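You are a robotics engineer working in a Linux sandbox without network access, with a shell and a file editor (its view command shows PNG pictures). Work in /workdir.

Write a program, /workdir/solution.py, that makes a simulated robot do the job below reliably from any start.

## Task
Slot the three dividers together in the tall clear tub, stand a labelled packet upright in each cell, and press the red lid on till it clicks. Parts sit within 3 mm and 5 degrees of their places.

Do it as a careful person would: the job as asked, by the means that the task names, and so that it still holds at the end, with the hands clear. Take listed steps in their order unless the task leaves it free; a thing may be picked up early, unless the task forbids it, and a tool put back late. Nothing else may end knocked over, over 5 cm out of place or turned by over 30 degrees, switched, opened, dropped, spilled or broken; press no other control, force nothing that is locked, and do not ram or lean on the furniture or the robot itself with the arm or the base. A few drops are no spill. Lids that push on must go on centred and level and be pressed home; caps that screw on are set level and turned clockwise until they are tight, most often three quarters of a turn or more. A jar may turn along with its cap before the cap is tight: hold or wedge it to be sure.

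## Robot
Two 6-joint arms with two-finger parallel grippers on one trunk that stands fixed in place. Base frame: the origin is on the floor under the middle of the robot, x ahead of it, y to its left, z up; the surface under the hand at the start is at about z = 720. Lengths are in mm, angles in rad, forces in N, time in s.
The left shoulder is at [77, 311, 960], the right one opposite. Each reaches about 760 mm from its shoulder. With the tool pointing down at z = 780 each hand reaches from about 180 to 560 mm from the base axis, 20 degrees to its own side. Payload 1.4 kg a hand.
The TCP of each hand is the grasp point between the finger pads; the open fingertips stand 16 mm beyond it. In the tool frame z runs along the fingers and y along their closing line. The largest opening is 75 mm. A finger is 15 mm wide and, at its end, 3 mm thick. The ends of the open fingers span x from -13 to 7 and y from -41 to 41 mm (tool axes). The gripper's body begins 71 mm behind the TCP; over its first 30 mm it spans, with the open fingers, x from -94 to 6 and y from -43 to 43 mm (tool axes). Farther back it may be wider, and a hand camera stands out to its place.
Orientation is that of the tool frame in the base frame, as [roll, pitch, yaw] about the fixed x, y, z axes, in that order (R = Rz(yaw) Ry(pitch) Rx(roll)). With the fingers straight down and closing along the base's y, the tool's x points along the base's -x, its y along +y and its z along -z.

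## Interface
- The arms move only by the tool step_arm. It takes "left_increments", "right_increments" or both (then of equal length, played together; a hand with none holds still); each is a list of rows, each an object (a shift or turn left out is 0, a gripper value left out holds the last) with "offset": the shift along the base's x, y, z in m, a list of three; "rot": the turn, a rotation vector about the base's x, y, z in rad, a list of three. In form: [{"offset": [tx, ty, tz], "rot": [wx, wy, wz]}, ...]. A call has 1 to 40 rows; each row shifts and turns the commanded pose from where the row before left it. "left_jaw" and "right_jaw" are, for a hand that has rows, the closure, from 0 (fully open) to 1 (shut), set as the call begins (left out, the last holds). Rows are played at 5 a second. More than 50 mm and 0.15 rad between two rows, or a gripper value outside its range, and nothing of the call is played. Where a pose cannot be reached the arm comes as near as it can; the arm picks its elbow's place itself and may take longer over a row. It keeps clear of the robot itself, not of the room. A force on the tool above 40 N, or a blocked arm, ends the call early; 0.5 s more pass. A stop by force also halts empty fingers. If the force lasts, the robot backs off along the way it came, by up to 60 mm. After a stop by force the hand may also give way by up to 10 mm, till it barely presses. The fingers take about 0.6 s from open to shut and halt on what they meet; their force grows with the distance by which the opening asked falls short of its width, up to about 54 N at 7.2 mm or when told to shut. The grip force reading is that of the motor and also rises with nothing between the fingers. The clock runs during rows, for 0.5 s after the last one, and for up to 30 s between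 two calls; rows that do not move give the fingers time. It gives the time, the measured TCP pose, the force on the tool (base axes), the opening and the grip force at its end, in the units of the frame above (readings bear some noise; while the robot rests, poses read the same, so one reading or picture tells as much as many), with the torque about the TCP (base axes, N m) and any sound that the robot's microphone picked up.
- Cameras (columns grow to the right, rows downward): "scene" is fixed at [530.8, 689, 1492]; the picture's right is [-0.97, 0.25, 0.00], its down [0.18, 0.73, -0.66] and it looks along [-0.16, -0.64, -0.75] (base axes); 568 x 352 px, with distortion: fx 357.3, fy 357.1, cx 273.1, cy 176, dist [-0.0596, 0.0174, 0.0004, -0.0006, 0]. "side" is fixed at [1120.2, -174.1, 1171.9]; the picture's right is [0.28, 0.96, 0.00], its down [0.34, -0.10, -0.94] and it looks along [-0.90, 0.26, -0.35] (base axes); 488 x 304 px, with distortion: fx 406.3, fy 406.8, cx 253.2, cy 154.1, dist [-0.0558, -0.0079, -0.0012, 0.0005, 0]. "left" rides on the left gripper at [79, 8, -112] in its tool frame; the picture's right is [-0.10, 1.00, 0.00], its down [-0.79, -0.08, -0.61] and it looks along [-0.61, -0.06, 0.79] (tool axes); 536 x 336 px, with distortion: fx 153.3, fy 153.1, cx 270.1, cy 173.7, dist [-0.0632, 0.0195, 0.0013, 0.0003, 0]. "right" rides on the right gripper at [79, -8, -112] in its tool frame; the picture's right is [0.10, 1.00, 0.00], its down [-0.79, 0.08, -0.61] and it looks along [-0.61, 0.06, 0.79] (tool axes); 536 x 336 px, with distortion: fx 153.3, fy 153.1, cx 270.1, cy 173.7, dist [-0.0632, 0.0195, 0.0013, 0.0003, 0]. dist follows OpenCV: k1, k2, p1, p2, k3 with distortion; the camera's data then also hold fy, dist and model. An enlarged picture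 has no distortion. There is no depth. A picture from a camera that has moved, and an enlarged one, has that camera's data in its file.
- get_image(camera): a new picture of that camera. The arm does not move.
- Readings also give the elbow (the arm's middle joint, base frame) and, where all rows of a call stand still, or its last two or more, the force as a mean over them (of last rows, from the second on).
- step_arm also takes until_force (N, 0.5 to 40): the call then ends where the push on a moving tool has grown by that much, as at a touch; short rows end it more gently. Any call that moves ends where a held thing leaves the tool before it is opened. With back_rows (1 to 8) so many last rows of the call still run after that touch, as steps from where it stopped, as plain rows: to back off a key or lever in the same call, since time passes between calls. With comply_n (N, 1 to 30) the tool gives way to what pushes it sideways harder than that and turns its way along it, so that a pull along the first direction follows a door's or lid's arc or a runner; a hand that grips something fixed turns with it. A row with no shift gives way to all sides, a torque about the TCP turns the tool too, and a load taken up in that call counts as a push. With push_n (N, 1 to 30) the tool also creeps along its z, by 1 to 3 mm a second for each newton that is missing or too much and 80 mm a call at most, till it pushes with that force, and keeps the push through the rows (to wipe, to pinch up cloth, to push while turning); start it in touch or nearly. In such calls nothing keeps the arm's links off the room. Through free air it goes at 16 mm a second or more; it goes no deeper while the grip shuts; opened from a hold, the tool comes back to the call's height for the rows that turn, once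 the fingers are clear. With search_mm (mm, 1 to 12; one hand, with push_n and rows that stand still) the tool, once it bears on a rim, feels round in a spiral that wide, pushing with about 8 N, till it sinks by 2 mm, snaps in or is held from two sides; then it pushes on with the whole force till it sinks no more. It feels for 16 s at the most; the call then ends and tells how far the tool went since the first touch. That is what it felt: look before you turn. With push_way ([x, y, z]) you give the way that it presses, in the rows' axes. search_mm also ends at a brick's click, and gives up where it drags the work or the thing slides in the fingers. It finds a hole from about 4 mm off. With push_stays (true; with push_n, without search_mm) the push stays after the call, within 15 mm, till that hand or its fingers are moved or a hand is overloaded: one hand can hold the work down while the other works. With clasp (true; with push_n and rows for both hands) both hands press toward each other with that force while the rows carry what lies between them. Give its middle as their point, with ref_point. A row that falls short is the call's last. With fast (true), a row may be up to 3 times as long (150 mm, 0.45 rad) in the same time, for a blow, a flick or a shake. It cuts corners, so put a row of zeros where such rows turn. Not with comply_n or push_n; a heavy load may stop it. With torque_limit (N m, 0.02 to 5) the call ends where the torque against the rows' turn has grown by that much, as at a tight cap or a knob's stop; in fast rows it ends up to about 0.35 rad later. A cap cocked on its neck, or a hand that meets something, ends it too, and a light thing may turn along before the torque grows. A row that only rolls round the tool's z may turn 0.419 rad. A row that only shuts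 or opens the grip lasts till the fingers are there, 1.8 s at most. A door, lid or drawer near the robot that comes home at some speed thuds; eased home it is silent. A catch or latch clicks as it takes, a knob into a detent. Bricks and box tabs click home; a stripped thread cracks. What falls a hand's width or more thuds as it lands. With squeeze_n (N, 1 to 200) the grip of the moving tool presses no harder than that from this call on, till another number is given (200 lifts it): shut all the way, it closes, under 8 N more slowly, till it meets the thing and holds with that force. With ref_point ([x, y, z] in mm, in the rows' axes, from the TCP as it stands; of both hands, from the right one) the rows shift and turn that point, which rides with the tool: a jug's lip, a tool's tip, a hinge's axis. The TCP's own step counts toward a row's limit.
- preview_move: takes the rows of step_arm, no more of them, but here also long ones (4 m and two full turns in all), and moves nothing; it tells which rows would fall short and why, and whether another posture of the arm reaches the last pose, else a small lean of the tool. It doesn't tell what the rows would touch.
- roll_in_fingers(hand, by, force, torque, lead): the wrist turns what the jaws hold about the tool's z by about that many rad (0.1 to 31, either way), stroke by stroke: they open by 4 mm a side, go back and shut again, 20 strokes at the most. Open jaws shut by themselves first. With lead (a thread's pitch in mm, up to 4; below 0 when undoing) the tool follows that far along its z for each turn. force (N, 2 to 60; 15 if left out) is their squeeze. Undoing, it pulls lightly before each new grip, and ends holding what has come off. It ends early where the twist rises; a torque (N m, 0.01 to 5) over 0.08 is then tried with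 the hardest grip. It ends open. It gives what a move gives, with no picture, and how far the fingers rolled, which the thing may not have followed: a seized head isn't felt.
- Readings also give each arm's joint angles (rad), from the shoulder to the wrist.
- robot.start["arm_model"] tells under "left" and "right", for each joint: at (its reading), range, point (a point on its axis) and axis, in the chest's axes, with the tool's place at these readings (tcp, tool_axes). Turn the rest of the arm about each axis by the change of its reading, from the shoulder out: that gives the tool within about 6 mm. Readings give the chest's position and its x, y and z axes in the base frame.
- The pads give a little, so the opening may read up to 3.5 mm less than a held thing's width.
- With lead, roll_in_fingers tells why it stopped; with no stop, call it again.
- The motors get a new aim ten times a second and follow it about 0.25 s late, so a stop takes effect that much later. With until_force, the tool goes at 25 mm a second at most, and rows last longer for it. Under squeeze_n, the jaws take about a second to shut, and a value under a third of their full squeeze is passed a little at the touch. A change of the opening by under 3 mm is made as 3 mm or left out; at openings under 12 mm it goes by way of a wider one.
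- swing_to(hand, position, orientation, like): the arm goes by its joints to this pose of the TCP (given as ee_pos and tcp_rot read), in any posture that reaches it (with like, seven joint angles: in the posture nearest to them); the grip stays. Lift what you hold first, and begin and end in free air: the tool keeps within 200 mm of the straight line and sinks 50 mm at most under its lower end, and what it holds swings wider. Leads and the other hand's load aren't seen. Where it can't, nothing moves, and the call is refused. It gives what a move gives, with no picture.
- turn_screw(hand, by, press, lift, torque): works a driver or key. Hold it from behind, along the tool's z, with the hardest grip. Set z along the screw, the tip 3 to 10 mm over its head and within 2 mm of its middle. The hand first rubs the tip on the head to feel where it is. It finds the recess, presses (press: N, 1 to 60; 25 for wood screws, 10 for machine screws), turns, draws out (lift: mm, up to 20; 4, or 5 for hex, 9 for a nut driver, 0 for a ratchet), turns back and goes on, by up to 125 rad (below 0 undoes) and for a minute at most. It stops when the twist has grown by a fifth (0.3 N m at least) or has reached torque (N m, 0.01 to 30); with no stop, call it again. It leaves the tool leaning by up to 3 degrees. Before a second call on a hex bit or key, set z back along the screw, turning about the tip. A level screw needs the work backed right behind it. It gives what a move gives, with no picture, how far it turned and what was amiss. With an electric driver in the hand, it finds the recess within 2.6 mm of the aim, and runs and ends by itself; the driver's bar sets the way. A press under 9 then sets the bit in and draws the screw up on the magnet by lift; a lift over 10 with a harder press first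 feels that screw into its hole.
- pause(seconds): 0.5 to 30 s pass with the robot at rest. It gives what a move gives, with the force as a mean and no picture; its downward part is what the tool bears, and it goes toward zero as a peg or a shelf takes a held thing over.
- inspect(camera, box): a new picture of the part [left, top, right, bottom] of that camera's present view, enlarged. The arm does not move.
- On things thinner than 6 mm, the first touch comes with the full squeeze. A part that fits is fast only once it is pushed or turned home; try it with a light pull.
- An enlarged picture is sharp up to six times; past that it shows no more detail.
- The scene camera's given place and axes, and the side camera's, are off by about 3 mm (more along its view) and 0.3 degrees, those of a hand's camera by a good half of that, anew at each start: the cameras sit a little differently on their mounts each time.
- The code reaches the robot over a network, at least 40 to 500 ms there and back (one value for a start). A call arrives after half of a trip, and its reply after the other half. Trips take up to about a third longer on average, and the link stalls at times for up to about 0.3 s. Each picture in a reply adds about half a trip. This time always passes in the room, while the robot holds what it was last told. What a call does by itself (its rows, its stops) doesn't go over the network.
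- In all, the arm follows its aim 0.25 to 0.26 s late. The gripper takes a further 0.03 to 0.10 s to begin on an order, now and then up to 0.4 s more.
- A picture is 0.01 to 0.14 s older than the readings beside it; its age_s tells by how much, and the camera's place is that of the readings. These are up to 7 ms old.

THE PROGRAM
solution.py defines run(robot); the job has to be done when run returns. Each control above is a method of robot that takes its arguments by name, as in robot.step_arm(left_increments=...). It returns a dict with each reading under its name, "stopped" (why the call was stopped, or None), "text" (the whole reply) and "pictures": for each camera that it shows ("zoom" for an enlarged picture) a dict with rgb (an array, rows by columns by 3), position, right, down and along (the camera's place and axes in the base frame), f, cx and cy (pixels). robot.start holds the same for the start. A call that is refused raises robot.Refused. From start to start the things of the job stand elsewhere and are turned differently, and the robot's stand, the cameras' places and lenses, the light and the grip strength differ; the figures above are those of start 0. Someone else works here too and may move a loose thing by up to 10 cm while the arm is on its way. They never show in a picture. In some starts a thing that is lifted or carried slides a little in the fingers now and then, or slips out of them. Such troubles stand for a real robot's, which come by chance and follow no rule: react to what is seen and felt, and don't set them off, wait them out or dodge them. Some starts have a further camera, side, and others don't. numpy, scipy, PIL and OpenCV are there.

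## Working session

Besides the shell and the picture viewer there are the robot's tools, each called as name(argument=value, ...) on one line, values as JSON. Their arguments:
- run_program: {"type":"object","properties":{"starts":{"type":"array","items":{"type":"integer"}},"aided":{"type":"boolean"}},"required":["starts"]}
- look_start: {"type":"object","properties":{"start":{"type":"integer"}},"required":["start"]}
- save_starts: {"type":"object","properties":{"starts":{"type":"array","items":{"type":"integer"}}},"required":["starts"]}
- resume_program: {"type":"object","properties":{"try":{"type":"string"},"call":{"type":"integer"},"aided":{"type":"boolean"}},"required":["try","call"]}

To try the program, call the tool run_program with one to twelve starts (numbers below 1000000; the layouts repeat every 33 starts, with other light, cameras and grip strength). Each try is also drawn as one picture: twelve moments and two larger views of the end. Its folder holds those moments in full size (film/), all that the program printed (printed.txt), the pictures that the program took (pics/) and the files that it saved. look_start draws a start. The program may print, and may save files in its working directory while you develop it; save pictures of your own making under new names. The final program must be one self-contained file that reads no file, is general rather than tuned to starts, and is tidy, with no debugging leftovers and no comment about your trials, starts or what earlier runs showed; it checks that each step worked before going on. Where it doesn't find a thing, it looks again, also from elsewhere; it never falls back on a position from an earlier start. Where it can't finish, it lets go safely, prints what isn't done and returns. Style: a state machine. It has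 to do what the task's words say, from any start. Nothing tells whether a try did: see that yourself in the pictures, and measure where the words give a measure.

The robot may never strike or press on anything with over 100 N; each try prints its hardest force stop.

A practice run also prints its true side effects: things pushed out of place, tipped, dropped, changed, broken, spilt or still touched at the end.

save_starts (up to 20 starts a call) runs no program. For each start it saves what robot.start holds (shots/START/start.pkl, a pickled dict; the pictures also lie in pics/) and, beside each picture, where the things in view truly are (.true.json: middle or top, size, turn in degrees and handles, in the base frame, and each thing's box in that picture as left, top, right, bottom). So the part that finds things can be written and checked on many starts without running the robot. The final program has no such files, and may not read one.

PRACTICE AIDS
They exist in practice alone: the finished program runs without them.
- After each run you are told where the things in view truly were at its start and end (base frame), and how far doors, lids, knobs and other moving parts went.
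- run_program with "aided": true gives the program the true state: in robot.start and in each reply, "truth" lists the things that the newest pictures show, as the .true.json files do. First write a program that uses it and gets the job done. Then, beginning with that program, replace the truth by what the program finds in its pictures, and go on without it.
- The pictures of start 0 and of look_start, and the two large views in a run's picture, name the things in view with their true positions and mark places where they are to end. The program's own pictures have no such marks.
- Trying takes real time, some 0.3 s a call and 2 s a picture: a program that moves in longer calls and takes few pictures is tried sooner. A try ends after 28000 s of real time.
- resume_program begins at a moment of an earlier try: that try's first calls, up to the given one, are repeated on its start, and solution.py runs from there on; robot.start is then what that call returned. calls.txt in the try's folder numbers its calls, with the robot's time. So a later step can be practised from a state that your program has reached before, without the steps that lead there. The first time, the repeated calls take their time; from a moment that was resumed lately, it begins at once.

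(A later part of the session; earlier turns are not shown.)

```bash
cd /workdir && cat src/c_vision.py
```

```text
# ---------------------------------------------------------------- what is believed of poses

def doubt(spread, pivot=(0, 0, 0)):
    """Covariance of a pose that may turn about pivot and shift by spread (deg, mm, in its own axes)."""
    root = np.diag(np.repeat(spread, 6 // len(spread)) * np.repeat([DEG, 1], 3))
    root[3:, :3] = np.cross(pivot, root[:3, :3]).T
    return root @ root.T


class Belief:
    """One Gaussian over the errors of all things, cameras and arms."""

    def __init__(self):
        self.mean, self.covariance, self.anchors = np.zeros(0), np.zeros((0, 0)), {}

    def extend(self, covariance):
        span = slice(len(self.mean), len(self.mean) + len(covariance))
        self.mean = np.r_[self.mean, np.zeros(len(covariance))]
        self.covariance = block_diag(self.covariance, covariance)
        return span

    def fade(self, span, keep, fresh):
        self.mean[span] *= keep
        self.covariance[span] *= keep
        self.covariance[:, span] *= keep
        self.covariance[span, span] += fresh

    def confine(self, H, sigma):
        """Takes in that H times the errors is within about sigma of its mean."""
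        shared = H @ self.covariance
        self.covariance -= shared.T @ np.linalg.solve(shared @ H.T + np.diag(np.square(sigma)), shared)

    def save(self):
        return self.mean.copy(), self.covariance.copy(), dict(self.anchors)

    def restore(self, saved):
        self.mean, self.covariance, self.anchors = (part.copy() for part in saved)


class Frame:
    """An uncertain pose that rides on a parent frame, or on the robot's base."""

    basis = np.eye(6)

    def __init__(self, belief, T, spread, parent=None):
        self.belief, self.span = belief, belief.extend(np.zeros((6, 6)))
        self.put(T, doubt(spread), parent)

    def put(self, local, covariance, parent=None):
        self.belief.anchors[self] = parent, local
        self.belief.fade(self.span, 0, covariance)

    def loosen(self, covariance):
        self.belief.fade(self.span, 1, covariance)

    @property
    def parent(self):
        return self.belief.anchors[self][0]

    @property
    def local(self):
        return self.belief.anchors[self][1] @ untwist(self.belief.mean[self.span])

    @property
    def T(self):
        return self.parent.T @ self.local if self.parent else self.local


def motion(frame, into):
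    """The matrix that turns a change of the belief into the frame's twist, in the axes of into."""
    M = np.zeros((6, len(frame.belief.mean)))
    while frame:
        A = inv(into) @ frame.T
        spin, slide = A[:3, :3] @ frame.basis.reshape(2, 3, -1)
        M[:, frame.span] = np.r_[spin, slide + np.cross(A[:3, 3], spin.T).T]
        frame = frame.parent
    return M


# ---------------------------------------------------------------- outlines in pictures

def camera_pose(picture):
    axes = np.array([picture["right"], picture["down"], picture["along"]]).T
    return pose(Rotation.from_matrix(axes).as_matrix(), picture["position"])


class View:
    """An enlarged picture and the frame of the camera that took it."""

    def __init__(self, picture, camera):
        self.rgb, self.camera = np.asarray(picture["rgb"]), camera
        self.last = np.array(self.rgb.shape[1::-1], np.float32) - 1
        self.f, self.centre = float(picture["f"]), np.array([picture["cx"], picture["cy"]], np.float32) - 0.5
        self.cache = {}

    def pixels(self, points):
        return points[..., :2] * (self.f / np.maximum(points[..., 2:], 1)) + self.centre

    def inside(self, pixels):
        within = (pixels > 3) & (pixels < self.last - 3)
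        return within[..., 0] & within[..., 1]

    def drift(self, points, directions):
        """How far the points' pixels go along the directions for a twist in the camera's frame."""
        depth = points[:, 2:]
        push = np.c_[directions, -(directions * points[:, :2] / depth).sum(1)] * self.f / depth
        return np.c_[np.cross(points, push), push]

    def channel(self, name):
        if name not in self.cache:
            r, g, b = cv2.split(cv2.GaussianBlur(self.rgb.astype(np.float32), (0, 0), 0.7))
            self.cache[name] = {"pale": 0.45 * g + 0.55 * b, "red": r - np.maximum(g, b),
                                "yellow": np.minimum(r, g) - b}[name]
        return self.cache[name]

    def sample(self, name, pixels):
        flat = pixels.reshape(len(pixels), -1, 2).astype(np.float32)
        values = cv2.remap(self.channel(name), flat, None, cv2.INTER_LINEAR, borderMode=cv2.BORDER_REPLICATE)
        return values.reshape(pixels.shape[:-1])

    def responses(self, shape, reach):
        """For 24 directions, how clearly (of 127) the shape's channel falls that way near each pixel."""
        key = shape.channel, shape.contrast, reach
        if key in self.cache:
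            return self.cache[key]
        if reach:
            disc = cv2.getStructuringElement(cv2.MORPH_ELLIPSE, (2 * reach + 1,) * 2)
            maps = [cv2.dilate(m, disc) for m in self.responses(shape, 0).view(np.uint8)]
            maps = [cv2.blur(m, (2 * reach - 1,) * 2).view(np.int8) - cv2.blur(m, (61, 61)).view(np.int8) for m in maps]
        else:
            y, x = np.mgrid[-5:6, -5:6]
            maps = []
            for a in np.arange(12) * math.pi / 12:
                across, along = x * math.cos(a) + y * math.sin(a), y * math.cos(a) - x * math.sin(a)
                kernel = -across * np.exp(-across ** 2 / 1.6 - along ** 2 / 40)
                kernel[np.abs(kernel) < 0.15] = 0
                maps.append(cv2.filter2D(self.channel(shape.channel), -1, kernel / kernel.clip(0).sum()))
            maps = np.array(maps + [-m for m in maps])
            maps = 127 * (maps / shape.contrast).clip(0, 1) * (maps > 0.8 * maps.max(0))
        self.cache[key] = maps = np.array(maps, np.int8)
        maps[:, [0, -1]] = maps[:, :, [0, -1]] = 0
        return maps

    def score(self, shape, columns, rows, run, normal, reach):
        """How much of an outline lies near edges, beyond chance, for each of many sets of its pixels."""
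        maps = self.responses(shape, reach)
        way = np.round(np.arctan2(normal[:, 1], normal[:, 0]) / (math.pi / 12)).astype(np.int32) % 24
        u, v = ((p + 0.5).clip(0, last).astype(np.int32) for p, last in zip((columns, rows), self.last))
        return maps.take((way * maps.shape[1] + v) * maps.shape[2] + u) @ (worth(run) / 127).astype(np.float32)


CHANCE = 0.25


def worth(run):
    return (norm(run) / 4).clip(0, 1)


class Sighting:
    """A thing in a view. Screens are (solids, frame) that may stand in the way."""

    def __init__(self, view, thing, screens=()):
        self.view, self.thing, self.screens = view, thing, list(screens)
        self.unhidden = thing.shape.edges
        self.length = self.matched = 0.0

    def cull(self):
        """Keeps the pieces of edge that nothing hides."""
        shape, eye, T = self.thing.shape, self.view.camera.T[:3, 3], self.thing.T
        keep = np.ones(len(shape.edges), bool)
        for solids, frame in [(shape.opaque, self.thing)] + self.screens:
            S = inv(frame.T)
            keep &= ~hidden(solids, apply(S, eye), apply(S @ T, shape.edges[:, 0]), -0.3 if frame is self.thing else 1)
        self.unhidden = shape.edges[keep]

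    def outline(self, most=None):
        """The pieces of outline in sight: place before the camera, pixel, half run and outward normal."""
        view, T = self.view, inv(self.view.camera.T) @ self.thing.T
        facing = np.einsum("nfk,nk->nf", self.unhidden[:, 2:], self.unhidden[:, 0] - inv(T)[:3, 3])
        edges = self.unhidden[facing[:, 0] * facing[:, 1] < 0]
        middle, half, first, second = moved(T, edges[::1 + len(edges) // most] if most else edges).transpose(1, 0, 2)
        pixel = view.pixels(middle)
        run = (view.pixels(middle + half) - view.pixels(middle - half)) / 2
        normal = run[:, ::-1] * [1, -1] / (norm(run)[:, None] + 1e-9)
        normal *= np.sign(((view.pixels(middle + 0.1 * (first + second)) - pixel) * normal).sum(1))[:, None]
        keep = (middle[:, 2] > 15) & (norm(run) > 0.4)
        return middle[keep], pixel[keep], run[keep], normal[keep]

    def motion(self):
        C = self.view.camera.T
        return motion(self.thing, C) - motion(self.view.camera, C)

    def measure(self, reach):
        """Looks across the outline for edges: drift, offset (px) and weight of each piece."""
        outline = self.outline()
        place, pixel, run, normal = (part[self.view.inside(outline[1])] for part in outline)
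        self.length, self.matched = worth(run).sum(), 0.0
        if not len(place):
            return np.zeros((0, 6)), np.zeros(0), np.zeros(0)
        steps = np.arange(-math.ceil(2 * reach) - 2, math.ceil(2 * reach) + 2.1, 0.5)
        grid = (pixel[:, None, None] + steps[:, None, None] * normal[:, None, None]
                + np.linspace(-0.85, 0.85, 7)[:, None] * run[:, None, None])
        profile = self.view.sample(self.thing.shape.channel, grid)
        falls = profile[:, :-4] - profile[:, 4:]
        fall, steps = falls.mean(2) - 0.5 * falls.std(2), steps[3:-3]
        before, here, after = fall[:, :-2], fall[:, 1:-1], fall[:, 2:]
        clear = np.where((here >= before) & (here > after), here.clip(0) / self.thing.shape.contrast, 0) ** 2
        clear = clear / (clear + 0.3)
        best = np.arange(len(place)), (clear * np.exp(-0.5 * (steps / reach) ** 2)).argmax(1)
        bend = np.minimum(before[best] - 2 * here[best] + after[best], -1e-6)
        offset = steps[best[1]] + (0.25 * (before[best] - after[best]) / bend).clip(-0.25, 0.25)
        weight = worth(run) * clear[best]
        self.matched = weight @ np.exp(-0.5 * (offset / 1.5) ** 2)
        return self.view.drift(place, normal), offset, weight / (1 + (offset / reach) ** 2) ** 2


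def support(sightings):
    """The share of the outlines that was found on edges."""
    return sum(s.matched for s in sightings) / (sum(s.length for s in sightings) + 3)


def merit(sightings):
    return sum(s.matched - CHANCE * s.length for s in sightings)


def fit(belief, sightings, start=0.0, reaches=(6, 4, 3, 2, 1.5, 1.2)):
    """Updates the belief so that the outlines lie on edges; returns its squared surprise at that."""
    if not sightings:
        return 0.0
    prior, P = belief.mean, belief.covariance
    belief.mean = prior + start
    for s in sightings:
        s.cull()
    motions = [s.motion() for s in sightings]
    values, vectors = np.linalg.eigh(np.concatenate(motions) @ P @ np.concatenate(motions).T)
    root = P @ np.concatenate(motions).T @ (vectors[:, values > 1e-10] / np.sqrt(values[values > 1e-10]))
    for reach in reaches:
        drifts, offsets, weights = zip(*(s.measure(reach) for s in sightings))
        J = np.concatenate([d @ (M @ root) for d, M in zip(drifts, motions)])
        offset = np.concatenate([o + d @ (M @ (belief.mean - prior)) for o, d, M in zip(offsets, drifts, motions)])
        w = weight = np.concatenate(weights) / max(1.0, reach / 2) ** 2
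        for _ in range(4):
            remaining = np.linalg.inv(np.eye(J.shape[1]) + (J.T * w) @ J)
            step = remaining @ (J.T @ (w * offset))
            w = weight / (1 + ((offset - J @ step) / (0.5 * reach)) ** 2)
        belief.mean = prior + root @ step
    belief.covariance = P - root @ (np.eye(len(step)) - remaining) @ root.T
    for s in sightings:
        s.measure(reaches[-1])
    return step @ step


def guesses(belief, sightings, count=3):
    """Changes of the belief, drawn from its own spread, that bring the outlines nearest to edges."""
    values, vectors = np.linalg.eigh(belief.covariance)
    root, tests = vectors * np.sqrt(values.clip(0)), []
    for s in sightings:
        s.cull()
        place, pixel, run, normal = s.outline(90)
        if len(place):
            drift = np.stack([s.view.drift(place, np.tile(axis, (len(place), 1))) for axis in np.eye(2)], 1)
            tests.append((s, pixel, run, normal, drift @ (s.motion() @ root)))
    if not tests:
        return []
    stacked = np.concatenate([test[-1] for test in tests])
    _, strength, ways = np.linalg.svd(stacked.reshape(-1, len(root)) / math.sqrt(len(stacked)), full_matrices=False)
    ways, strength = ways[strength > 0.7], strength[strength > 0.7]
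    if norm(strength) < 2:
        return []
    random, best, scale = np.random.default_rng(0), np.zeros((1, len(ways))), 1.3
    for draws in (int(np.clip(20 * strength @ strength, 1500, 20000)), 60, 60):
        tried = (best + scale * random.normal(size=(draws, *best.shape))).reshape(-1, len(ways)).astype(np.float32)
        reach, total = int(np.clip(scale * norm(strength) / 8, 1, 3)) * 2, -0.05 * (tried ** 2).sum(1)
        for s, pixel, run, normal, drift in tests:
            moves = tried @ np.ascontiguousarray((drift @ ways.T).transpose(1, 2, 0), np.float32)
            total += s.view.score(s.thing.shape, *(moves + pixel.T[:, None].astype(np.float32)), run, normal, reach)
        best, scale = distinct(tried[np.argsort(-total)], strength, 0.3 * scale * norm(strength), 25), scale / 2.5
    return distinct(best, strength, 4, count) @ ways @ root.T


def distinct(rows, scale, apart, count):
    """The first rows that lie that far apart."""
    kept = []
    while len(rows) and len(kept) < count:
        kept.append(rows[0])
        rows = rows[norm((rows - rows[0]) * scale) > apart]
    return np.array(kept)


def match(belief, sightings):
    """Fits the outlines from several beginnings and keeps the best fit."""
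    prior, results = belief.save(), []
    for start in [0.0, *guesses(belief, sightings)]:
        surprise = fit(belief, sightings, start)
        results.append((merit(sightings) - 0.1 * surprise, belief.mean - prior[0]))
        belief.restore(prior)
    return fit(belief, sightings, max(results, key=lambda result: result[0])[1], (2, 1.5, 1.2))
```

```bash
cd /workdir && cat src/d_kin.py src/e_arm.py
```

```text
# ---------------------------------------------------------------- arm geometry

JOINTS = [0, 1, 3, 4, 5, 6]
DOWN = pose(np.diag([-1.0, 1.0, -1.0]), (0, 0, 0))
MOST_EASE = 7 * DEG


class Linkage:
    """Forward and inverse kinematics of one arm, from the robot's own description."""

    def __init__(self, model, chest):
        self.zero = np.array(model["at"])[JOINTS]
        self.low, self.high = np.array(model["range"])[JOINTS].T
        self.points = p = np.array(model["point"])[JOINTS] + chest
        self.axes = np.array(model["axis"])[JOINTS]
        self.axes /= norm(self.axes)[:, None]
        self.tool = pose(Rotation.from_matrix(np.array(model["tool_axes"]).T).as_matrix(), model["tcp"] + chest)
        self.sense = round(self.axes[0, 2])
        self.base = np.r_[p[0, :2], p[1, 2]]
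        self.shoulder, self.upper, self.fore = norm(p[1] - self.base), norm(p[2] - p[1]), norm(p[3] - p[2])
        self.straight = self.zero[2] - math.acos((p[2] - p[1]) @ (p[3] - p[2]) / (self.upper * self.fore))
        wrist = p[4] + self.axes[4] * ((p[5] - p[4]) @ self.axes[4])
        self.neck, self.wrist = norm(wrist - p[3]), apply(inv(self.tool), wrist)
        self.low[2] = self.straight + 0.4

    def forward(self, q):
        """The tool's pose, and each joint's axis and a point on it."""
        T, axes, points = np.eye(4), [], []
        for axis, point, angle in zip(self.axes, self.points, q - self.zero):
            axes.append(T[:3, :3] @ axis)
            points.append(apply(T, point))
            R = rot(axis * angle)
            T = T @ pose(R, point - R @ point)
        return T @ self.tool, np.array(axes), np.array(points)

    def inverse(self, T):
        """Joint angles for poses (..., 4, 4); out of reach, the elbow comes out bent backward."""
        x, z = T[..., :3, 0], T[..., :3, 2]
        w = T[..., :3, :3] @ self.wrist + T[..., :3, 3] - self.base
        bearing = np.arctan2(w[..., 1], w[..., 0])
        c, s = np.cos(bearing), np.sin(bearing)
        dip = np.arctan2(z[..., 0] * c + z[..., 1] * s, z[..., 2]) % (2 * math.pi)
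        out, up = norm(w[..., :2]) - self.shoulder - self.neck * np.sin(dip), w[..., 2] - self.neck * np.cos(dip)
        cosine = (out ** 2 + up ** 2 - self.upper ** 2 - self.fore ** 2) / (2 * self.upper * self.fore)
        bend = np.arccos(np.clip(cosine, -1, 1))
        lift = np.arctan2(out, up) - np.arctan2(self.fore * np.sin(bend), self.upper + self.fore * np.cos(bend))
        elbow = bend + self.straight
        sway = math.pi / 2 - self.sense * np.arcsin(np.clip(z[..., 1] * c - z[..., 0] * s, -1, 1))
        inward = np.stack([c * np.cos(dip), s * np.cos(dip), -np.sin(dip)], -1)
        roll = self.sense * np.arctan2((np.cross(inward, x) * z).sum(-1), (inward * x).sum(-1))
        return np.stack([self.sense * bearing, lift, elbow - np.maximum(cosine - 1, 0), dip - lift - elbow,
                         sway, roll], -1)

    def leaned(self, tools, pivots, angle):
        """Tool poses tipped toward the shoulder about points below them, which shortens the reach."""
        out = pivots - self.base
        axis = np.stack([out[..., 1], -out[..., 0], 0 * out[..., 2]], -1) / norm(out[..., :2])[..., None]
        T = np.tile(np.eye(4), axis.shape[:-1] + (1, 1))
        T[..., :3, :3] = Rotation.from_rotvec(angle * axis.reshape(-1, 3)).as_matrix().reshape(T[..., :3, :3].shape)
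        T[..., :3, 3] = pivots - (T[..., :3, :3] @ pivots[..., None])[..., 0]
        return T @ tools


def read_pose(reply, side):
    return pose(Rotation.from_euler("xyz", reply[side + "_tcp_rot"]).as_matrix(), reply[side + "_ee_pos"])


def line(start, end, stride, swing):
    """Poses from start (left out) to end, at most stride mm and swing rad apart."""
    travel, angle = end[:3, 3] - start[:3, 3], rotvec(end[:3, :3] @ start[:3, :3].T)
    n = max(1, math.ceil(norm(travel) / stride), math.ceil(norm(angle) / swing))
    return np.array([pose(rot(angle * k / n) @ start[:3, :3], start[:3, 3] + travel * k / n) for k in range(1, n + 1)])



@lru_cache(None)
def gripper(opening):
    """The hand's solids in the tool frame; the last two are its camera and that camera's stalk."""
    sections = [(16, -8, 3), (0, -22, 7), (-22, -40, 13.5), (-36, -55, 20), (-48, -93, 25), (-58, -93, 25)]
    fingers = [Solid([(x, s * (opening / 2 + y), z) for z, back, thick in part for x in (back, 7) for y in (0, thick)])
               for s in (-1, 1) for part in (sections[:4], sections[3:])]
    return fingers + [box((-94, 7), (-45, 45), (-85, -58)), box((-74, -14), (-30, 30), (-200, -85)),
                      box((-14, 80), (-14, 14), (-127, -117)), box((75, 103), (-22, 22), (-138, -106))]


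# ---------------------------------------------------------------- moving a soft arm

class Arm:
    """One arm, and the frame of its tool as it truly stands.

    The readings are off by the base's place, joint offsets, the wrist's sag, the first joint's slack and a
    rest that changes with posture; the belief learns these from the hand's camera. Each joint is aimed ahead of its
    goal by what its friction holds it back.
    """

    REST_DOUBT = np.diag(np.square([0.1, 0.06, 0.06, 0.12, 0.12, 0.12])) * DEG ** 2

    def __init__(self, robot, side, belief):
        self.robot, self.side, self.belief = robot, side, belief
        self.link = Linkage(robot.start["arm_model"][side], np.round(robot.start["chest position"]))
        self.parent = Frame(belief, np.eye(4), (0, 0))
        self.parent.loosen(doubt((1, 1, 0, 10, 10, 6), self.link.base))
        fixed = belief.extend(np.diag(np.square([0.6, 0.5, 0.6, 2.5, 2.5, 2.5, 0.1, 0.1, 0.04])) * DEG ** 2)
        belief.mean[fixed][6:] = np.array([0.54, 0.56, -0.19]) * DEG
        self.rest = belief.extend(self.REST_DOUBT)
        self.span = slice(fixed.start, self.rest.stop)
        self.slack, self.gap, self.reply, self.known = 0.0, 75.0, robot.start, (None,)
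        self.friction = np.array([6.5, 21, 14, 10, 12, 11]) * 1e-3
        out = np.sign(self.link.base[1])
        self.post = shift(290, 360 * out, 1020) @ turn(z=-60 * DEG * out) @ turn(y=-30 * DEG) @ DOWN
        for x, y, z in (400, 80, 800), (450, 280, 780), (300, 280, 950):
            self.q = self.link.inverse(shift(x, y * out, z) @ DOWN)
            belief.confine(motion(self, self.T)[3:], (4, 5, 3))
        self.q = self.aim = self.link.inverse(read_pose(robot.start, side))

    def joints(self, tools):
        return self.link.inverse(inv(self.parent.T) @ tools)

    def tool(self, q):
        return self.parent.T @ self.link.forward(q)[0]

    def error_terms(self, q, slack):
        T, axes, points = self.link.forward(q)
        terms = np.c_[np.eye(6), np.zeros((6, 3)), np.eye(6)]
        terms[[3, 4], [6, 7]] = -0.012 * np.cross(axes[3:5], apply(T, (-44, 0, -120)) - points[3:5])[:, 2]
        terms[0, 8] = slack
        return terms

    def error(self, q, slack=0.0):
        return self.error_terms(q, slack) @ self.belief.mean[self.span]

    def posture(self):
        """The believed pose of the tool, the basis of its errors, and the places of the joints."""
        errors = self.belief.mean[self.span]
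        key = self.q.tobytes(), errors.tobytes()
        if key != self.known[0]:
            terms = self.error_terms(self.q, self.slack)
            T, axes, points = self.link.forward(self.q + terms @ errors)
            twists = np.c_[axes @ T[:3, :3], np.cross(axes, T[:3, 3] - points) @ T[:3, :3]]
            self.known = key, T, twists.T @ terms, points
        return self.known[1:]

    @property
    def T(self):
        return self.parent.T @ self.posture()[0]

    @property
    def basis(self):
        return self.posture()[1]

    def limbs(self):
        joints, cube = apply(self.parent.T, self.posture()[2]), np.array(list(product((-36, 36), repeat=3)))
        motor = joints[4] + 70 * np.sign(joints[4] - self.link.base) * np.abs(self.link.forward(self.q)[1][4])
        return [Solid(np.r_[a + cube, b + cube]) for a, b in zip(joints[:5], [*joints[1:5], motor])]

    def note(self, read):
        """Takes in a new reading of the tool's pose."""
        q = self.link.inverse(read)
        keep = math.exp(-norm(q - self.q) / 0.5)
        self.belief.fade(self.rest, keep, (1 - keep ** 2) * self.REST_DOUBT)
        self.slack, self.q = float(np.clip(self.slack + (q - self.q)[0] / 0.0035, -1, 1)), q

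    def call(self, rows, **options):
        self.reply = self.robot.step_arm(**{self.side + "_increments": rows}, **options)
        self.gap = self.reply[self.side + "_finger_gap"]
        self.note(read_pose(self.reply, self.side))
        return self.reply["stopped"]

    def play(self, aims):
        """Sends joint aims as rows of tool steps; tells whether all were played."""
        poses = [self.link.forward(self.aim)[0]]
        for aim in aims:
            poses.extend(line(poses[-1], self.link.forward(aim)[0], 45, 0.14))
        rows = [{"offset": ((b - a)[:3, 3] / 1000).tolist(), "rot": rotvec(b[:3, :3] @ a[:3, :3].T).tolist()}
                for a, b in zip(poses, poses[1:])]
        for first in range(0, len(rows), 40):
            if self.call(rows[first:first + 40]):
                self.aim = self.q
                return False
        self.aim = aims[-1]
        return True

    def follow(self, goals, still=1):
        """Leads the joints through true angles."""
        ways = np.diff([self.q + self.error(self.q, self.slack), *goals], axis=0)
        ways = np.sign(ways) * (np.abs(ways) * len(goals) > 0.001)
        readings = [goal - self.error(goal, way[0] or self.slack) for goal, way in zip(goals, ways)]
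        aims = [self.q + ways[0] * self.friction, *(readings + ways * self.friction)]
        return self.play(aims + aims[-1:] * still)

    def eased(self, tool, pivot):
        """Joint angles for a tool pose, leaning about pivot (tool frame) where the elbow would be too straight."""
        for angle in np.linspace(0, MOST_EASE, 29):
            q = self.joints(self.link.leaned(tool, apply(tool, pivot), angle))
            if q[2] > self.link.low[2] + 0.04:
                break
        return q.clip(self.link.low + self.error(self.q), self.link.high + self.error(self.q) - 0.02)

    def slide(self, tool, pivot=(0, 0, 0), stride=10):
        """Goes in a straight line."""
        return self.follow([self.eased(T, pivot) for T in line(self.T, tool, stride, 0.05)])

    def travel(self, tool, load, floor):
        """Swings to a pose, with the hand and the load's corners (tool frame) kept above floor."""
        corners = np.concatenate([load] + [solid.points for solid in gripper(round(self.gap))])
        start, end = self.q + self.error(self.q), self.eased(tool, load.mean(0))
        steps, path = 1 + int(np.abs(end - start) @ (1.5, 1.5, 1, 1, 1, 0.7) / 0.14), []
        for k in range(1, steps):
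            q = start + (end - start) * k / steps
            while apply(self.tool(q), corners)[:, 2].min() < floor + min(20, 7 * k, 7 * (steps - k)):
                q[1] -= 0.005
            path.append(q)
        return self.follow(path + [end], still=2)

    def miss(self, tool, points):
        """How far points (tool frame) are from where the pose would put them: sideways and upward."""
        apart = apply(self.T, points) - apply(tool, points)
        return norm(apart[:, :2]).max(), apart[:, 2].mean()

    def settle(self, tool, points, within=0.7, heights=(-3, 3)):
        """Nudges the joints till points (tool frame) are over their places; the stiff shoulder rests if it can."""
        pivot = np.mean(points, 0)
        tool = self.tool(self.eased(tool, pivot))
        for _ in range(5):
            aside, above = self.miss(tool, points)
            if aside < within and heights[0] <= above <= heights[1]:
                break
            goals = self.joints(np.array([shift(z=z) @ tool for z in np.linspace(*heights, 41)]))
            turns = np.abs(goals[:, 1] - (self.q + self.error(self.q))[1])
            self.follow([goals[turns.argmin() if turns.min() < 0.001 else 20]], still=2)

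    def jaws(self, opening, squeeze=30):
        self.call([{"offset": [0, 0, 0]}] * (3 if opening else 7),
                  **{self.side + "_jaw": 1 - opening / 75}, squeeze_n=squeeze)
```

```bash
cd /workdir && cat src/f_world.py src/g_plan.py
```

```text
# ---------------------------------------------------------------- the things on the table

class Camera(Frame):
    """A camera, fixed in the room or riding on an arm."""

    def __init__(self, robot, name, belief, arm=None):
        self.robot, self.name, self.lens = robot, name, robot.start["pictures"][name]
        self.mount = (inv(read_pose(robot.start, name)) if arm else np.eye(4)) @ camera_pose(self.lens)
        super().__init__(belief, self.mount, (0.2, 0.2, 0.2, 1.8, 1.8, 3) if arm else (0.3, 0.3, 0.3, 3, 3, 6), arm)

    def view(self, points):
        """An enlarged picture of the points, or None if they are out of sight."""
        local, lens = apply(inv(self.T), points), self.lens
        slopes = local[:, :2] / np.maximum(local[:, 2:], 10)
        spread = np.minimum((slopes ** 2).sum(1, keepdims=True), 1)
        pixels = slopes * (1 + lens.get("dist", [0])[0] * spread) * lens["f"] + (lens["cx"], lens["cy"])
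        size = np.array(lens["rgb"].shape[1::-1])
        M = motion(self, self.T)[:2]
        margin = 3 + 2 * lens["f"] * math.sqrt(np.trace(M @ self.belief.covariance @ M.T))
        low, high = (pixels.min(0) - margin).clip(0, size), (pixels.max(0) + margin).clip(0, size)
        if (high - low).min() < 6:
            return None
        half = size * max(((high - low) / size).max(), 1 / 6) / 2
        middle = ((low + high) / 2).clip(half, size - half)
        frame = np.rint(np.r_[middle - half, middle + half]).astype(int).tolist()
        picture = self.robot.inspect(camera=self.name, box=frame)["pictures"]["zoom"]
        if self.parent:
            self.parent.note(camera_pose(picture) @ inv(self.mount))
        return View(picture, self)


class Thing(Frame):
    """A part of the job; it stands on the table, sits in another thing or is held by an arm."""

    def __init__(self, belief, shape):
        super().__init__(belief, np.eye(4), (0, 0))
        self.shape, self.found, self.seat = shape, False, None

    def corners(self):
        return apply(self.T, self.shape.bulk.points)

    def stand(self, T):
        lean = 0.8 if self.shape in (PACKET, LID) else 0.2
        self.put(T, doubt((lean, lean, 3, 4, 4, lean)))

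    def unsettle(self, scale):
        """Allows for a nudge, or a slide in the fingers, since the thing was last seen."""
        if isinstance(self.parent, Arm):
            give = 0.5 if self.shape in (PACKET, TUB) else 0.05
            self.loosen(doubt(scale * np.array([give, 2, give, 2, 0.05, 2]), inv(self.local)[:3, 3]))
        elif self.parent:
            self.loosen(doubt(scale * np.array([0.2, 0.05, 0.1, 0.3, 0.2, 0.05])))
        else:
            self.loosen(doubt(scale * np.array([0, 0, 1.5, 2, 2, 0])))


Ghost = namedtuple("Ghost", "shape T")
BENCH = [(230, 650, y, y + 315) for y in (-480, -165, 150)]
SEEN, CLEARLY_SEEN = 0.38, 0.5


class World:
    """The arms, cameras and things, and the looking that keeps the belief about them true."""

    def __init__(self, robot):
        self.belief = belief = Belief()
        self.arms = [Arm(robot, side, belief) for side in ("right", "left")]
        self.cameras = [Camera(robot, "scene", belief)] + [Camera(robot, a.side, belief, a) for a in self.arms]
        self.tub, self.rest, self.lid = (Thing(belief, shape) for shape in (TUB, REST, LID))
        self.dividers = [Thing(belief, shape) for shape, _ in RACKED]
        self.packets = [Thing(belief, PACKET) for _ in SEATS[PACKET]]
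        self.parts = [*self.dividers, *self.packets, self.lid]
        self.base = Frame(belief, np.eye(4), (0, 0))
        for divider, (_, slot) in zip(self.dividers, RACKED):
            divider.put(slot, doubt((0.5, 0.05, 0.2, 0.5, 0.3, 0.05)), self.rest)

    def others(self, *things):
        return [t for t in (self.tub, self.rest, *self.parts) if t.found and t not in things]

    def inside(self, holder):
        return [part for part in self.parts if part.parent is holder]

    def obstacles(self, *ignored):
        chest = apply(shift(50, 0, 800), walls(250, 870, 65))
        return np.concatenate([chest[chest[:, 0] > 100]] + [apply(t.T, t.shape.skin) for t in self.others(*ignored)])

    def sightings(self, views, things):
        result = []
        for view in views:
            robot = [(gripper(round(arm.gap))[:-2], arm) for arm in self.arms]
            robot += [(arm.limbs(), self.base) for arm in self.arms if arm is not view.camera.parent]
            result += [Sighting(view, thing, robot + [(t.shape.opaque, t) for t in self.others(thing)])
                       for thing in things]
        return result

    def look(self, things, cameras=None):
        """Measures the things anew; returns those that are not where they were believed to be."""
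        points = np.concatenate([thing.corners() for thing in things])
        views = [view for view in (camera.view(points) for camera in cameras or self.cameras) if view]
        movable = dict.fromkeys(things + [t.parent for t in things if isinstance(t.parent, Thing)])
        before = self.belief.save()

        def attempt(doubted):
            self.belief.restore(before)
            for thing in movable:
                thing.unsettle(4 if any(thing in (t, t.parent) for t in doubted) else 1)
            prior, sightings = self.belief.save(), self.sightings(views, things)
            match(self.belief, sightings)
            return merit(sightings) - 5 * len(doubted), sightings, prior, self.belief.mean - prior[0]

        def below(share):
            return [t for t in things if support([s for s in best[1] if s.thing is t]) < share]

        best = attempt([])
        doubted = [t for t in below(CLEARLY_SEEN) if t.seat is None]
        if doubted:
            best = max(best, attempt(doubted), key=lambda result: result[0])
        missing, (_, sightings, prior, change) = below(SEEN), best
        self.belief.restore(prior)
        fit(self.belief, [s for s in sightings if s.thing not in missing and support([s]) > 0.3], change, (2, 1.5, 1.2))
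        return missing

    def sweep(self, thing, region, cameras):
        """Upright poses in the region (x from, to, y from, to) where the thing's outline shows: score, x, y, yaw."""
        x_range, y_range = np.reshape(region, (2, 2))
        corners = np.array(list(product(x_range + (-40, 40), y_range + (-40, 40), (TABLE, TABLE + RIM))))
        views = [view for view in (camera.view(corners) for camera in cameras) if view]
        grid = np.array(list(product(range(-50, 51, 5), range(-50, 51, 5), [0])))
        steps = [(grid @ view.camera.T[:3, :3]).T[..., None].astype(np.float32) for view in views]
        shape = rest_shape([(d.shape, d.local) for d in self.inside(thing)]) if thing is self.rest else thing.shape
        found = []
        for x, y, yaw in product(np.arange(*x_range, 105) + 52, np.arange(*y_range, 105) + 52,
                                 np.arange(0, math.pi, min(0.2, 14 / shape.length))):
            total = np.zeros(len(grid))
            for view, step in zip(views, steps):
                sighting = Sighting(view, Ghost(shape, upright(x, y, TABLE, yaw)))
                if shape is not TUB:
                    sighting.cull()
                place, _, run, normal = sighting.outline(120)
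                across, down, depth = step + place.T[:, None].astype(np.float32)
                columns, rows = view.centre[0] + view.f * across / depth, view.centre[1] + view.f * down / depth
                total += view.score(shape, columns, rows, run, normal, 2) / (worth(run).sum() + 2)
            found += [(total[k], x + grid[k, 0], y + grid[k, 1], yaw) for k in np.argsort(-total)[:12]]
        return found

    def seek(self, things, regions, cameras=None):
        """Searches the regions for lost things of one shape; tells whether all were found."""
        things, cameras = list(things), cameras or self.cameras
        found = np.array([row for region in regions for row in self.sweep(things[0], region, cameras)])
        for other in self.others():
            if not other.parent:
                found = found[other.shape.bulk.gap(apply(inv(other.T), found[:, 1:] * (1, 1, 0) + (0, 0, TABLE + 10))) > 8]
        for score, x, y, yaw in distinct(found[np.argsort(-found[:, 0])], (0, 1, 1, 0), 25, len(things) + 3):
            if not things or score < 0.05 * len(cameras):
                break
            thing = things[0]
            thing.stand(upright(x, y, TABLE, yaw))
            group = [thing] + self.inside(thing)
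            shown = group[1:] if thing is self.rest else group[:1]
            for member in group:
                member.found = True
            if len(self.look(shown, cameras)) < len(shown):
                things.pop(0)
            else:
                for member in group:
                    member.found = False
        return not things


# ---------------------------------------------------------------- which hand takes what, and how

class Handling:
    """The ways to hold a shape: tool poses in its frame with their costs, the opening and the squeeze."""

    def __init__(self, pinches, width, opening, squeeze, leans=(0,)):
        tilts = np.arange(-20, 51, 5)
        self.grasps = np.array([at @ turn(y=-tilt * DEG) @ DOWN for at, _ in pinches for tilt in tilts])
        self.costs = np.array([cost + ((tilt - 12) / 25) ** 2 + (max(0, tilt - 30) / 12) ** 2
                               for _, cost in pinches for tilt in tilts])
        self.width, self.opening, self.squeeze, self.leans = width, opening, squeeze, leans


HANDLING = {
    SHORT: Handling([(shift(x, 0, 60), abs(x) / 25) for x in (0, -8, -35)], 3, 16, 30),
    LONG: Handling([(shift(x, 0, 60), (x / 50) ** 2) for x in (-46, -38, -30, -24, 18, 24, 30)], 3, 16, 30),
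    PACKET: Handling([(shift(x, 0, 88), (x / 14) ** 2) for x in (0, -14)], 3, 24, 20, (0, -7, 7, -14, 14)),
    LID: Handling([(shift(x, 0, 33), (x / 14) ** 2) for x in (0, -16)], 14, 40, 40),
    TUB: Handling([(upright(0, y, 98, 0), 0) for y in (-58.5, 58.5)]
                  + [(upright(71.5, 0, 98, yaw), 0.5) for yaw in (-math.pi / 2, math.pi / 2)], 3, 22, 50)}
CARRY = TABLE + RIM + 10
REGRASP, RESTAND = 6.0, 9.0

Plan = namedtuple("Plan", "cost thing arm approach grasp parent target")


def strain(arm, tools):
    """The cost of tool poses: it rises toward the arm's limits and is infinite beyond them."""
    q = arm.joints(tools) - arm.error(arm.q)
    room = np.minimum(q - arm.link.low, arm.link.high - q).min(-1) - 0.06
    return np.where(room > 0, 2 * (1 - room / 0.25).clip(0) ** 2, np.inf)


def crowding(tools, opening, points):
    """The cost of tool poses (n, 4, 4) for how near the hand comes to the points and the table."""
    solids, costs = gripper(opening), []
    corners = np.concatenate([solid.points for solid in solids])
    for T in tools:
        near = apply(inv(T), points)
        near = near[(np.abs(near) < (115, 60, 210)).all(1)]
        room = min([solid.gap(near).min(initial=99) for solid in solids] + [apply(T, corners)[:, 2].min() - TABLE])
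        costs.append(2 * max(0, 1 - (room - 2) / 7) ** 2 if room > 2 else np.inf)
    return np.array(costs)


def reach_costs(arm, poses, grasps):
    """Costs (..., half turn, grasp) of holding a thing at poses (..., 4, 4) and straight above them."""
    poses = poses[..., None, None, :, :]
    raised = poses.copy()
    raised[..., 2, 3] = np.maximum(poses[..., 2, 3] + 20, CARRY)
    holds = HALF_TURNS[:, None] @ grasps
    eased = strain(arm, arm.link.leaned(raised @ holds, raised[..., :3, 3], MOST_EASE))
    return np.maximum(strain(arm, poses @ holds), np.minimum(strain(arm, raised @ holds), eased + 2))


def hold_costs(arm, T, grasps, opening, points):
    """Like reach_costs for one pose, with the obstacles counted."""
    costs = reach_costs(arm, T, grasps)
    able = np.isfinite(costs)
    costs[able] += crowding((T @ HALF_TURNS[:, None] @ grasps)[able], opening, points)
    return costs


def pick_options(arm, thing, points):
    """For each grasp: the cost of taking the thing so, the tool's approach and its hold, in the thing's frame."""
    way, top = HANDLING[thing.shape], shift(z=thing.shape.height - 8)
    leaning = np.array([top @ turn(x=lean * DEG) @ inv(top) @ way.grasps for lean in way.leans])
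    costs = np.array([hold_costs(arm, thing.T, grasps, way.opening, points) + abs(lean) / 3
                      for grasps, lean in zip(leaning, way.leans)])
    each = np.arange(len(way.grasps))
    lean, half = np.divmod(costs.reshape(-1, len(each)).argmin(0), 2)
    return costs[lean, half, each] + way.costs, HALF_TURNS[half] @ leaning[lean, each], HALF_TURNS[half] @ way.grasps


@lru_cache(None)
def seat_crowding(shape, index):
    """Crowding (half turn, grasp) of a seat by the tub and the short divider."""
    way = HANDLING[shape]
    points = np.r_[TUB.skin, apply(SEATS[SHORT][0], SHORT.skin)] if shape is LONG else TUB.skin
    tools = shift(z=TABLE) @ SEATS[shape][index] @ HALF_TURNS[:, None] @ way.grasps
    return crowding(tools.reshape(-1, 4, 4), way.width, points + (0, 0, TABLE)).reshape(2, -1)


def job_costs(arms, tubs, parts, seats):
    """For each pose of the tub, the cost of bringing the parts to the seats (shape: indices) left in it."""
    total = np.zeros(len(tubs))
    for shape, indices in seats.items():
        mine = [part for part in parts if part.shape is shape]
        if not (mine and indices):
            continue
        take = np.array([[pick_options(arm, part, np.zeros((0, 3)))[0] for arm in arms] for part in mine])
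        put = np.array([[(reach_costs(arm, tubs @ SEATS[shape][i], HANDLING[shape].grasps)
                          + seat_crowding(shape, i)).min(1) for arm in arms] for i in indices]).transpose(2, 0, 1, 3)
        costs = (put[:, :, None] + take).min((3, 4))
        if shape in (PACKET, LID):
            twice = (put + HANDLING[shape].costs).min((2, 3))[:, :, None] + take.min((1, 2)) + REGRASP
            costs = np.minimum(costs, twice)
        total += [matrix[linear_sum_assignment(matrix)].sum() for matrix in np.minimum(costs, 100)]
    return total


def free_places(shape, area, others, step, room):
    """Upright poses with the shape's foot inside the area and that much room from the other things."""
    low, high = area.points.min(0), area.points.max(0)
    poses = np.array([upright(x, y, TABLE, yaw) for x in np.arange(low[0], high[0], step)
                      for y in np.arange(low[1], high[1], step) for yaw in np.arange(12) * math.pi / 12])
    foot = np.array(list(product(np.linspace(-0.5, 0.5, 7) * shape.length, np.linspace(-0.5, 0.5, 6) * shape.width, [5])))
    points = foot @ poses[:, :3, :3].transpose(0, 2, 1) + poses[:, None, :3, 3]
    free = area.gap(points).max(1) < 0
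    for other in others:
        free[free] = other.shape.bulk.gap(apply(inv(other.T), points[free])).min(1) > room
    return poses[free]


def best_plan(world, things, parent, targets):
    """The cheapest way to bring one of the things to one of the targets (poses on parent), or None."""
    best, way = None, HANDLING[things[0].shape]
    for arm in world.arms:
        takes = [pick_options(arm, thing, world.obstacles(thing)) for thing in things]
        points = world.obstacles(*things) if len(things) == 1 else world.obstacles()
        for target in targets:
            put = hold_costs(arm, parent.T @ target, way.grasps, way.width, points)
            for thing, (take, approaches, holds) in zip(things, takes):
                half, k = np.unravel_index((take + put).argmin(), put.shape)
                if take[k] + put[half, k] < (best.cost if best else np.inf):
                    turned = target @ HALF_TURNS[half] @ way.grasps[k] @ inv(holds[k])
                    best = Plan(take[k] + put[half, k], thing, arm, approaches[k], holds[k], parent, turned)
    return best
```

```bash
cd /workdir && cat src/h_job.py dev/hook.py
```

```text
# ---------------------------------------------------------------- the job

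TIPS = np.array([(-8.0, 0, 16), (7, 0, 16)])


class GiveUp(Exception):
    pass


class Job:
    """The state machine: each state is a method that returns the next state."""

    def __init__(self, robot):
        self.world = World(robot)
        self.plan, self.tries, self.area = None, Counter(), None

    def attempt(self, what, most):
        self.tries[what] += 1
        if self.tries[what] > most:
            raise GiveUp("could not " + (what if isinstance(what, str) else f"{what[0]} the {what[1].shape.name}"))

    # ---- helpers

    def held(self, arm):
        return [t for t in self.world.others() if t.parent is arm]

    def load(self, arm):
        """The lowest corners of what the arm holds, or its fingertips, in the tool frame."""
        for thing in self.held(arm):
            corners = thing.shape.bulk.points
            return apply(thing.local, corners[corners[:, 2] < 1])
        return TIPS

    def raised(self, arm, tool):
        """The tool pose lifted until the load clears everything on the table."""
        floor = CARRY + (0 if self.held(arm) else 35 if self.world.lid.parent else 10)
        return shift(z=max(0, floor - apply(tool, self.load(arm))[:, 2].min())) @ tool

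    def rise(self, arm):
        return arm.slide(self.raised(arm, arm.T), self.load(arm).mean(0))

    def go(self, arm, tool):
        return arm.travel(self.raised(arm, tool), self.load(arm), CARRY)

    def park(self, arm):
        if norm((arm.T - arm.post)[:3, 3]) > 40:
            arm.jaws(75)
            self.go(arm, arm.post)

    def peer(self, arm, target, swerve, roll):
        """Points the hand at a place from above."""
        out = target - arm.link.base
        bearing = math.atan2(out[1], out[0]) + swerve
        at = apply(upright(*arm.link.base[:2], TABLE + 220, bearing), (np.clip(norm(out[:2]) - 50, 270, 440), 0, 0))
        lean = np.cross((0, 0, -1), target - at) / norm(target - at)
        tool = pose(rot(lean * min(1, 0.6 / norm(lean))), at) @ turn(z=bearing + roll) @ DOWN
        if np.isfinite(strain(arm, tool)):
            self.go(arm, tool)

    def find(self, things, near=None):
        """Searches near a place, then the whole bench, then from over it."""
        world = self.world
        for thing in things:
            for member in [thing] + world.inside(thing):
                member.found = False
        if near is not None and world.seek(things, [(near[0] - 157, near[0] + 157, near[1] - 157, near[1] + 157)]):
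            return
        if not world.seek([t for t in things if not t.found], BENCH):
            raise GiveUp(f"could not find the {things[0].shape.name}")

    def free_seats(self):
        return {shape: [i for i in range(len(seats)) if not any(p.shape is shape and p.seat == i for p in self.world.parts)]
                for shape, seats in SEATS.items()}

    def loose(self):
        return [part for part in self.world.parts if part.seat is None]

    def goal(self):
        """The tool pose that puts the held thing at its target."""
        return self.plan.parent.T @ self.plan.target @ inv(self.plan.thing.local)

    def misfit(self):
        """The thing's twist away from its target."""
        return twist(inv(self.plan.parent.T @ self.plan.target) @ self.plan.thing.T)

    def watch(self):
        """Looks at the held thing and where it goes; returns the state to turn to if either is gone."""
        world, thing = self.world, self.plan.thing
        missing = world.look([thing, world.tub] if self.plan.parent is world.tub else [thing])
        if thing in missing:
            raise GiveUp("lost the thing")
        if missing:
            raise GiveUp("lost the tub")

    # ---- states

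    def survey(self):
        world = self.world
        for arm in world.arms:
            self.park(arm)
        scene, kinds = world.cameras[0], ([world.rest], [world.lid], world.packets, [world.tub])
        for things in kinds[:3]:
            world.seek(things, BENCH, [scene])
        for camera in world.cameras[1:]:
            world.look(world.others(world.rest), [scene, camera])
        for things in kinds:
            if not all(thing.found for thing in things):
                self.find([thing for thing in things if not thing.found])
        for arm, camera in zip(world.arms, world.cameras[1:]):
            for swerve, roll in (0, 0), (0.25, 1.2), (-0.25, 0), (0.1, -1.2):
                self.peer(arm, apply(world.tub.T, (0, 0, 50)), swerve, roll)
                world.look([world.tub, *world.dividers], [scene, camera])
            self.park(arm)
        corners = np.concatenate([thing.corners() for thing in world.others()])
        self.area = Solid([(x + a, y + b, z) for x, y, _ in corners for a, b, z in product((-10, 10), (-10, 10), (0, CARRY))])
        return self.choose

    def choose(self):
        world, loose, seats = self.world, self.loose(), self.free_seats()
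        if not loose:
            return self.press
        shape = loose[0].shape
        parts = [part for part in loose if part.shape is shape]
        self.plan = best_plan(world, parts, world.tub, [SEATS[shape][i] for i in seats[shape]])
        if not self.plan:
            raise GiveUp(f"cannot reach to put the {shape.name} in")
        return self.approach

    def approach(self):
        world, (_, thing, arm, approach, *_) = self.world, self.plan
        self.attempt(("pick up", thing), 6)
        for other in world.arms:
            if other is not arm:
                self.park(other)
        arm.jaws(HANDLING[thing.shape].opening)
        self.go(arm, thing.T @ approach)
        if world.look([thing]):
            self.find([thing.parent or thing], thing.T[:3, 3])
            return self.choose
        return self.grip

    def grip(self):
        world, (_, thing, arm, approach, grasp, *_) = self.world, self.plan
        way = HANDLING[thing.shape]
        arm.slide(shift(z=30) @ thing.T @ approach)
        if world.look([thing]):
            self.rise(arm)
            return self.approach
        arm.settle(shift(z=30) @ thing.T @ approach, TIPS, 1.2, (-4, 8))
        arm.slide(thing.T @ approach, stride=6)
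        arm.settle(thing.T @ approach, TIPS, 1.0, (-2, 3))
        grasp = shift(*((inv(thing.T) @ arm.T - grasp)[:3, 3] * (1, 0, 1))) @ grasp
        arm.jaws(0, way.squeeze)
        thing.put(inv(grasp), doubt((0.4, 1, 0.4, 1, 0.3, 1), grasp[:3, 3]), arm)
        return self.lift

    def lift(self):
        arm = self.plan.arm
        self.rise(arm)
        if self.world.look([self.plan.thing]):
            raise GiveUp("lost the thing")
        return self.carry

    def carry(self):
        self.go(self.plan.arm, self.goal())
        return self.watch() or self.insert

    def insert(self):
        _, thing, arm, *_ = self.plan
        self.attempt(("seat", thing), 5)
        for height in {SHORT: (105, 84), LONG: (105, 84), PACKET: (105, 72), LID: (17,)}[thing.shape]:
            if height < 100:
                arm.slide(shift(z=height) @ self.goal(), self.load(arm).mean(0), 6)
            for _ in range(4):
                arm.settle(shift(z=height) @ self.goal(), self.load(arm), 0.8, (-3, 6))
                self.watch()
                if arm.miss(shift(z=height) @ self.goal(), self.load(arm))[0] < 1.5:
                    break
        arm.slide(shift(z=-3) @ self.goal(), self.load(arm).mean(0), 6)
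        self.watch()
        return self.release

    def release(self):
        world, (_, thing, arm, _, _, parent, target) = self.world, self.plan
        T = thing.T
        arm.jaws(HANDLING[thing.shape].width + 9)
        thing.put(inv(parent.T) @ T, doubt((2, 2)), parent)
        self.rise(arm)
        arm.jaws(75)
        self.watch()
        thing.seat = int(np.argmin([norm((seat - target)[:3, 3]) for seat in SEATS[thing.shape]]))
        return self.choose

    def press(self):
        return None


def run(robot):
    job = Job(robot)
    state = job.survey
    try:
        while state:
            state = state()
    except GiveUp as reason:
        print("Not finished:", reason)
# ======== development hooks (not part of the final program)
import os,traceback
NAMES={'packet':'yellow label packet','lid':'red tub lid','short divider':'short divider','long divider':'long divider','tub':'tall clear tub','divider rest':'divider rest'}
class Dev: log=[];truth={};n=0;last=[];job=None;t0=time.time();moves=[];save=True;dir='.'
class Proxy:
    def __init__(s,r): s.r=r;s.start=r.start;s.Refused=r.Refused;Dev.log.append(('start',{},r.start))
    def __getattr__(s,name):
        def f(**k):
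            r=getattr(s.r,name)(**k);rr=dict(r)
            if r.get('pictures'): rr['pictures']={c:dict(p,rgb=cv2.imencode('.png',np.asarray(p['rgb']))[1]) for c,p in r['pictures'].items()} if Dev.save else None
            Dev.log.append((name,k,rr))
            for t in r.get('truth') or []: Dev.truth[(t['name'],tuple(t['centre']))]=t
            if r.get('stopped'): print('   STOPPED',len(Dev.log)-1,r['stopped'])
            for key in r:
                if 'sound' in key: print('   SOUND',len(Dev.log)-1,key,r[key])
            return r
        return f
def versus(t):
    c=apply(t.T,(0,0,t.shape.height/2));T=[u for u in Dev.truth.values() if u['name']==NAMES[t.shape.name]]
    if not T: return ''
    u=min(T,key=lambda u:norm(c-u['centre']))
    return 'err %s yaw %.1f tilt %.1f/%s'%((c-u['centre']).round(1),wrap(yaw_of(t.T)-u.get('yaw',0)*DEG,math.pi)/DEG,tilt_of(t.T)/DEG,u.get('tilt'))
_sight=World.sightings
def sight(self,views,things):
    Dev.last=views;return _sight(self,views,things)
World.sightings=sight
_look=World.look
def look(self,things,*a,**k):
    Dev.truth={};t0=time.process_time();r=_look(self,things,*a,**k);Dev.n+=1;dt=time.process_time()-t0
    S=_sight(self,Dev.last,things)
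    for s in S: s.cull();s.measure(1.2)
    print('  look %d c%d %.1fs'%(Dev.n,len(Dev.log)-1,dt),' | '.join('%s%s %.2f (%s) %s'%('MISSING '*(t in r),t.shape.name[:6].strip(),support([s for s in S if s.thing is t]),' '.join('%s%.2f/%d'%(s.view.camera.name[0],support([s]),s.length) for s in S if s.thing is t),versus(t)) for t in things))
    p=Dev.job.plan
    if p and p.thing in things and p.thing.parent and p.thing.parent is not self.rest: print('       misfit',(twist(inv(p.parent.T@p.target)@p.thing.T)/U).round(1),'gap',p.arm.gap,'F',p.arm.reply[p.arm.side+'_wrist_force'],'slid',(twist(inv(p.grasp)@inv(p.thing.local))/U).round(1) if p.thing.parent is p.arm else '')
    if Dev.last: cv2.imwrite(Dev.dir+'/look%03d.jpg'%Dev.n,tile([draw([s for s in S if s.view is v],text='%d %s'%(Dev.n,v.camera.name)) for v in Dev.last],3),[1,88])
    return r
World.look=look
_play=Arm.play
def play(self,aims,*a,**k):
    q0=self.q;r=_play(self,aims,*a,**k);Dev.moves.append((self.side,q0,np.array(aims),self.q,self.reply[self.side+'_wrist_force'],self.reply[self.side+'_ft_torque'],len(Dev.log)-1));return r
Arm.play=play
_settle=Arm.settle
def settle(self,tool,points,*a,**k):
    n=len(Dev.log);m=self.miss(tool,points);r=_settle(self,tool,points,*a,**k);print('       settle %.1f %.1f -> %.1f %.1f in %d'%(*m,*self.miss(tool,points),len(Dev.log)-n));return r
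Arm.settle=settle
def traced(name):
    f=getattr(Job,name)
    def g(self,*a,**k):
        Dev.job=self;p=self.plan
        print(name.upper(),'c%d %.0fs'%(len(Dev.log)-1,time.time()-Dev.t0),*(('%s %s cost %.1f at %s grasp %s tilt %.0f to %s'%(p.thing.shape.name,p.arm.side,p.cost,p.thing.T[:2,3].round(),p.grasp[:3,3].round(),180-tilt_of(p.grasp)/DEG,p.target[:3,3].round()),) if name=='approach' else ()))
        return f(self,*a,**k)
    setattr(Job,name,g)
for name in list(vars(Job))[list(vars(Job)).index('survey'):]:
    if callable(getattr(Job,name,None)) and not name.startswith('_'): traced(name)
_run=run
def run(robot):
    cv2.setNumThreads(1)
    try: _run(Proxy(robot))
    except Exception: print(traceback.format_exc())
    finally:
        if Dev.save: pickle.dump(Dev.log,open('log.pkl','wb'));pickle.dump(Dev.moves,open('moves.pkl','wb'))
    print('END c%d %.0fs'%(len(Dev.log)-1,time.time()-Dev.t0))
_distinct=distinct
def distinct(rows,scale,apart,count):
    r=_distinct(rows,scale,apart,count)
    if apart==25: print('  candidates',' '.join('%.2f(%d,%d)'%tuple(x[:3]) for x in r))
    return r
```

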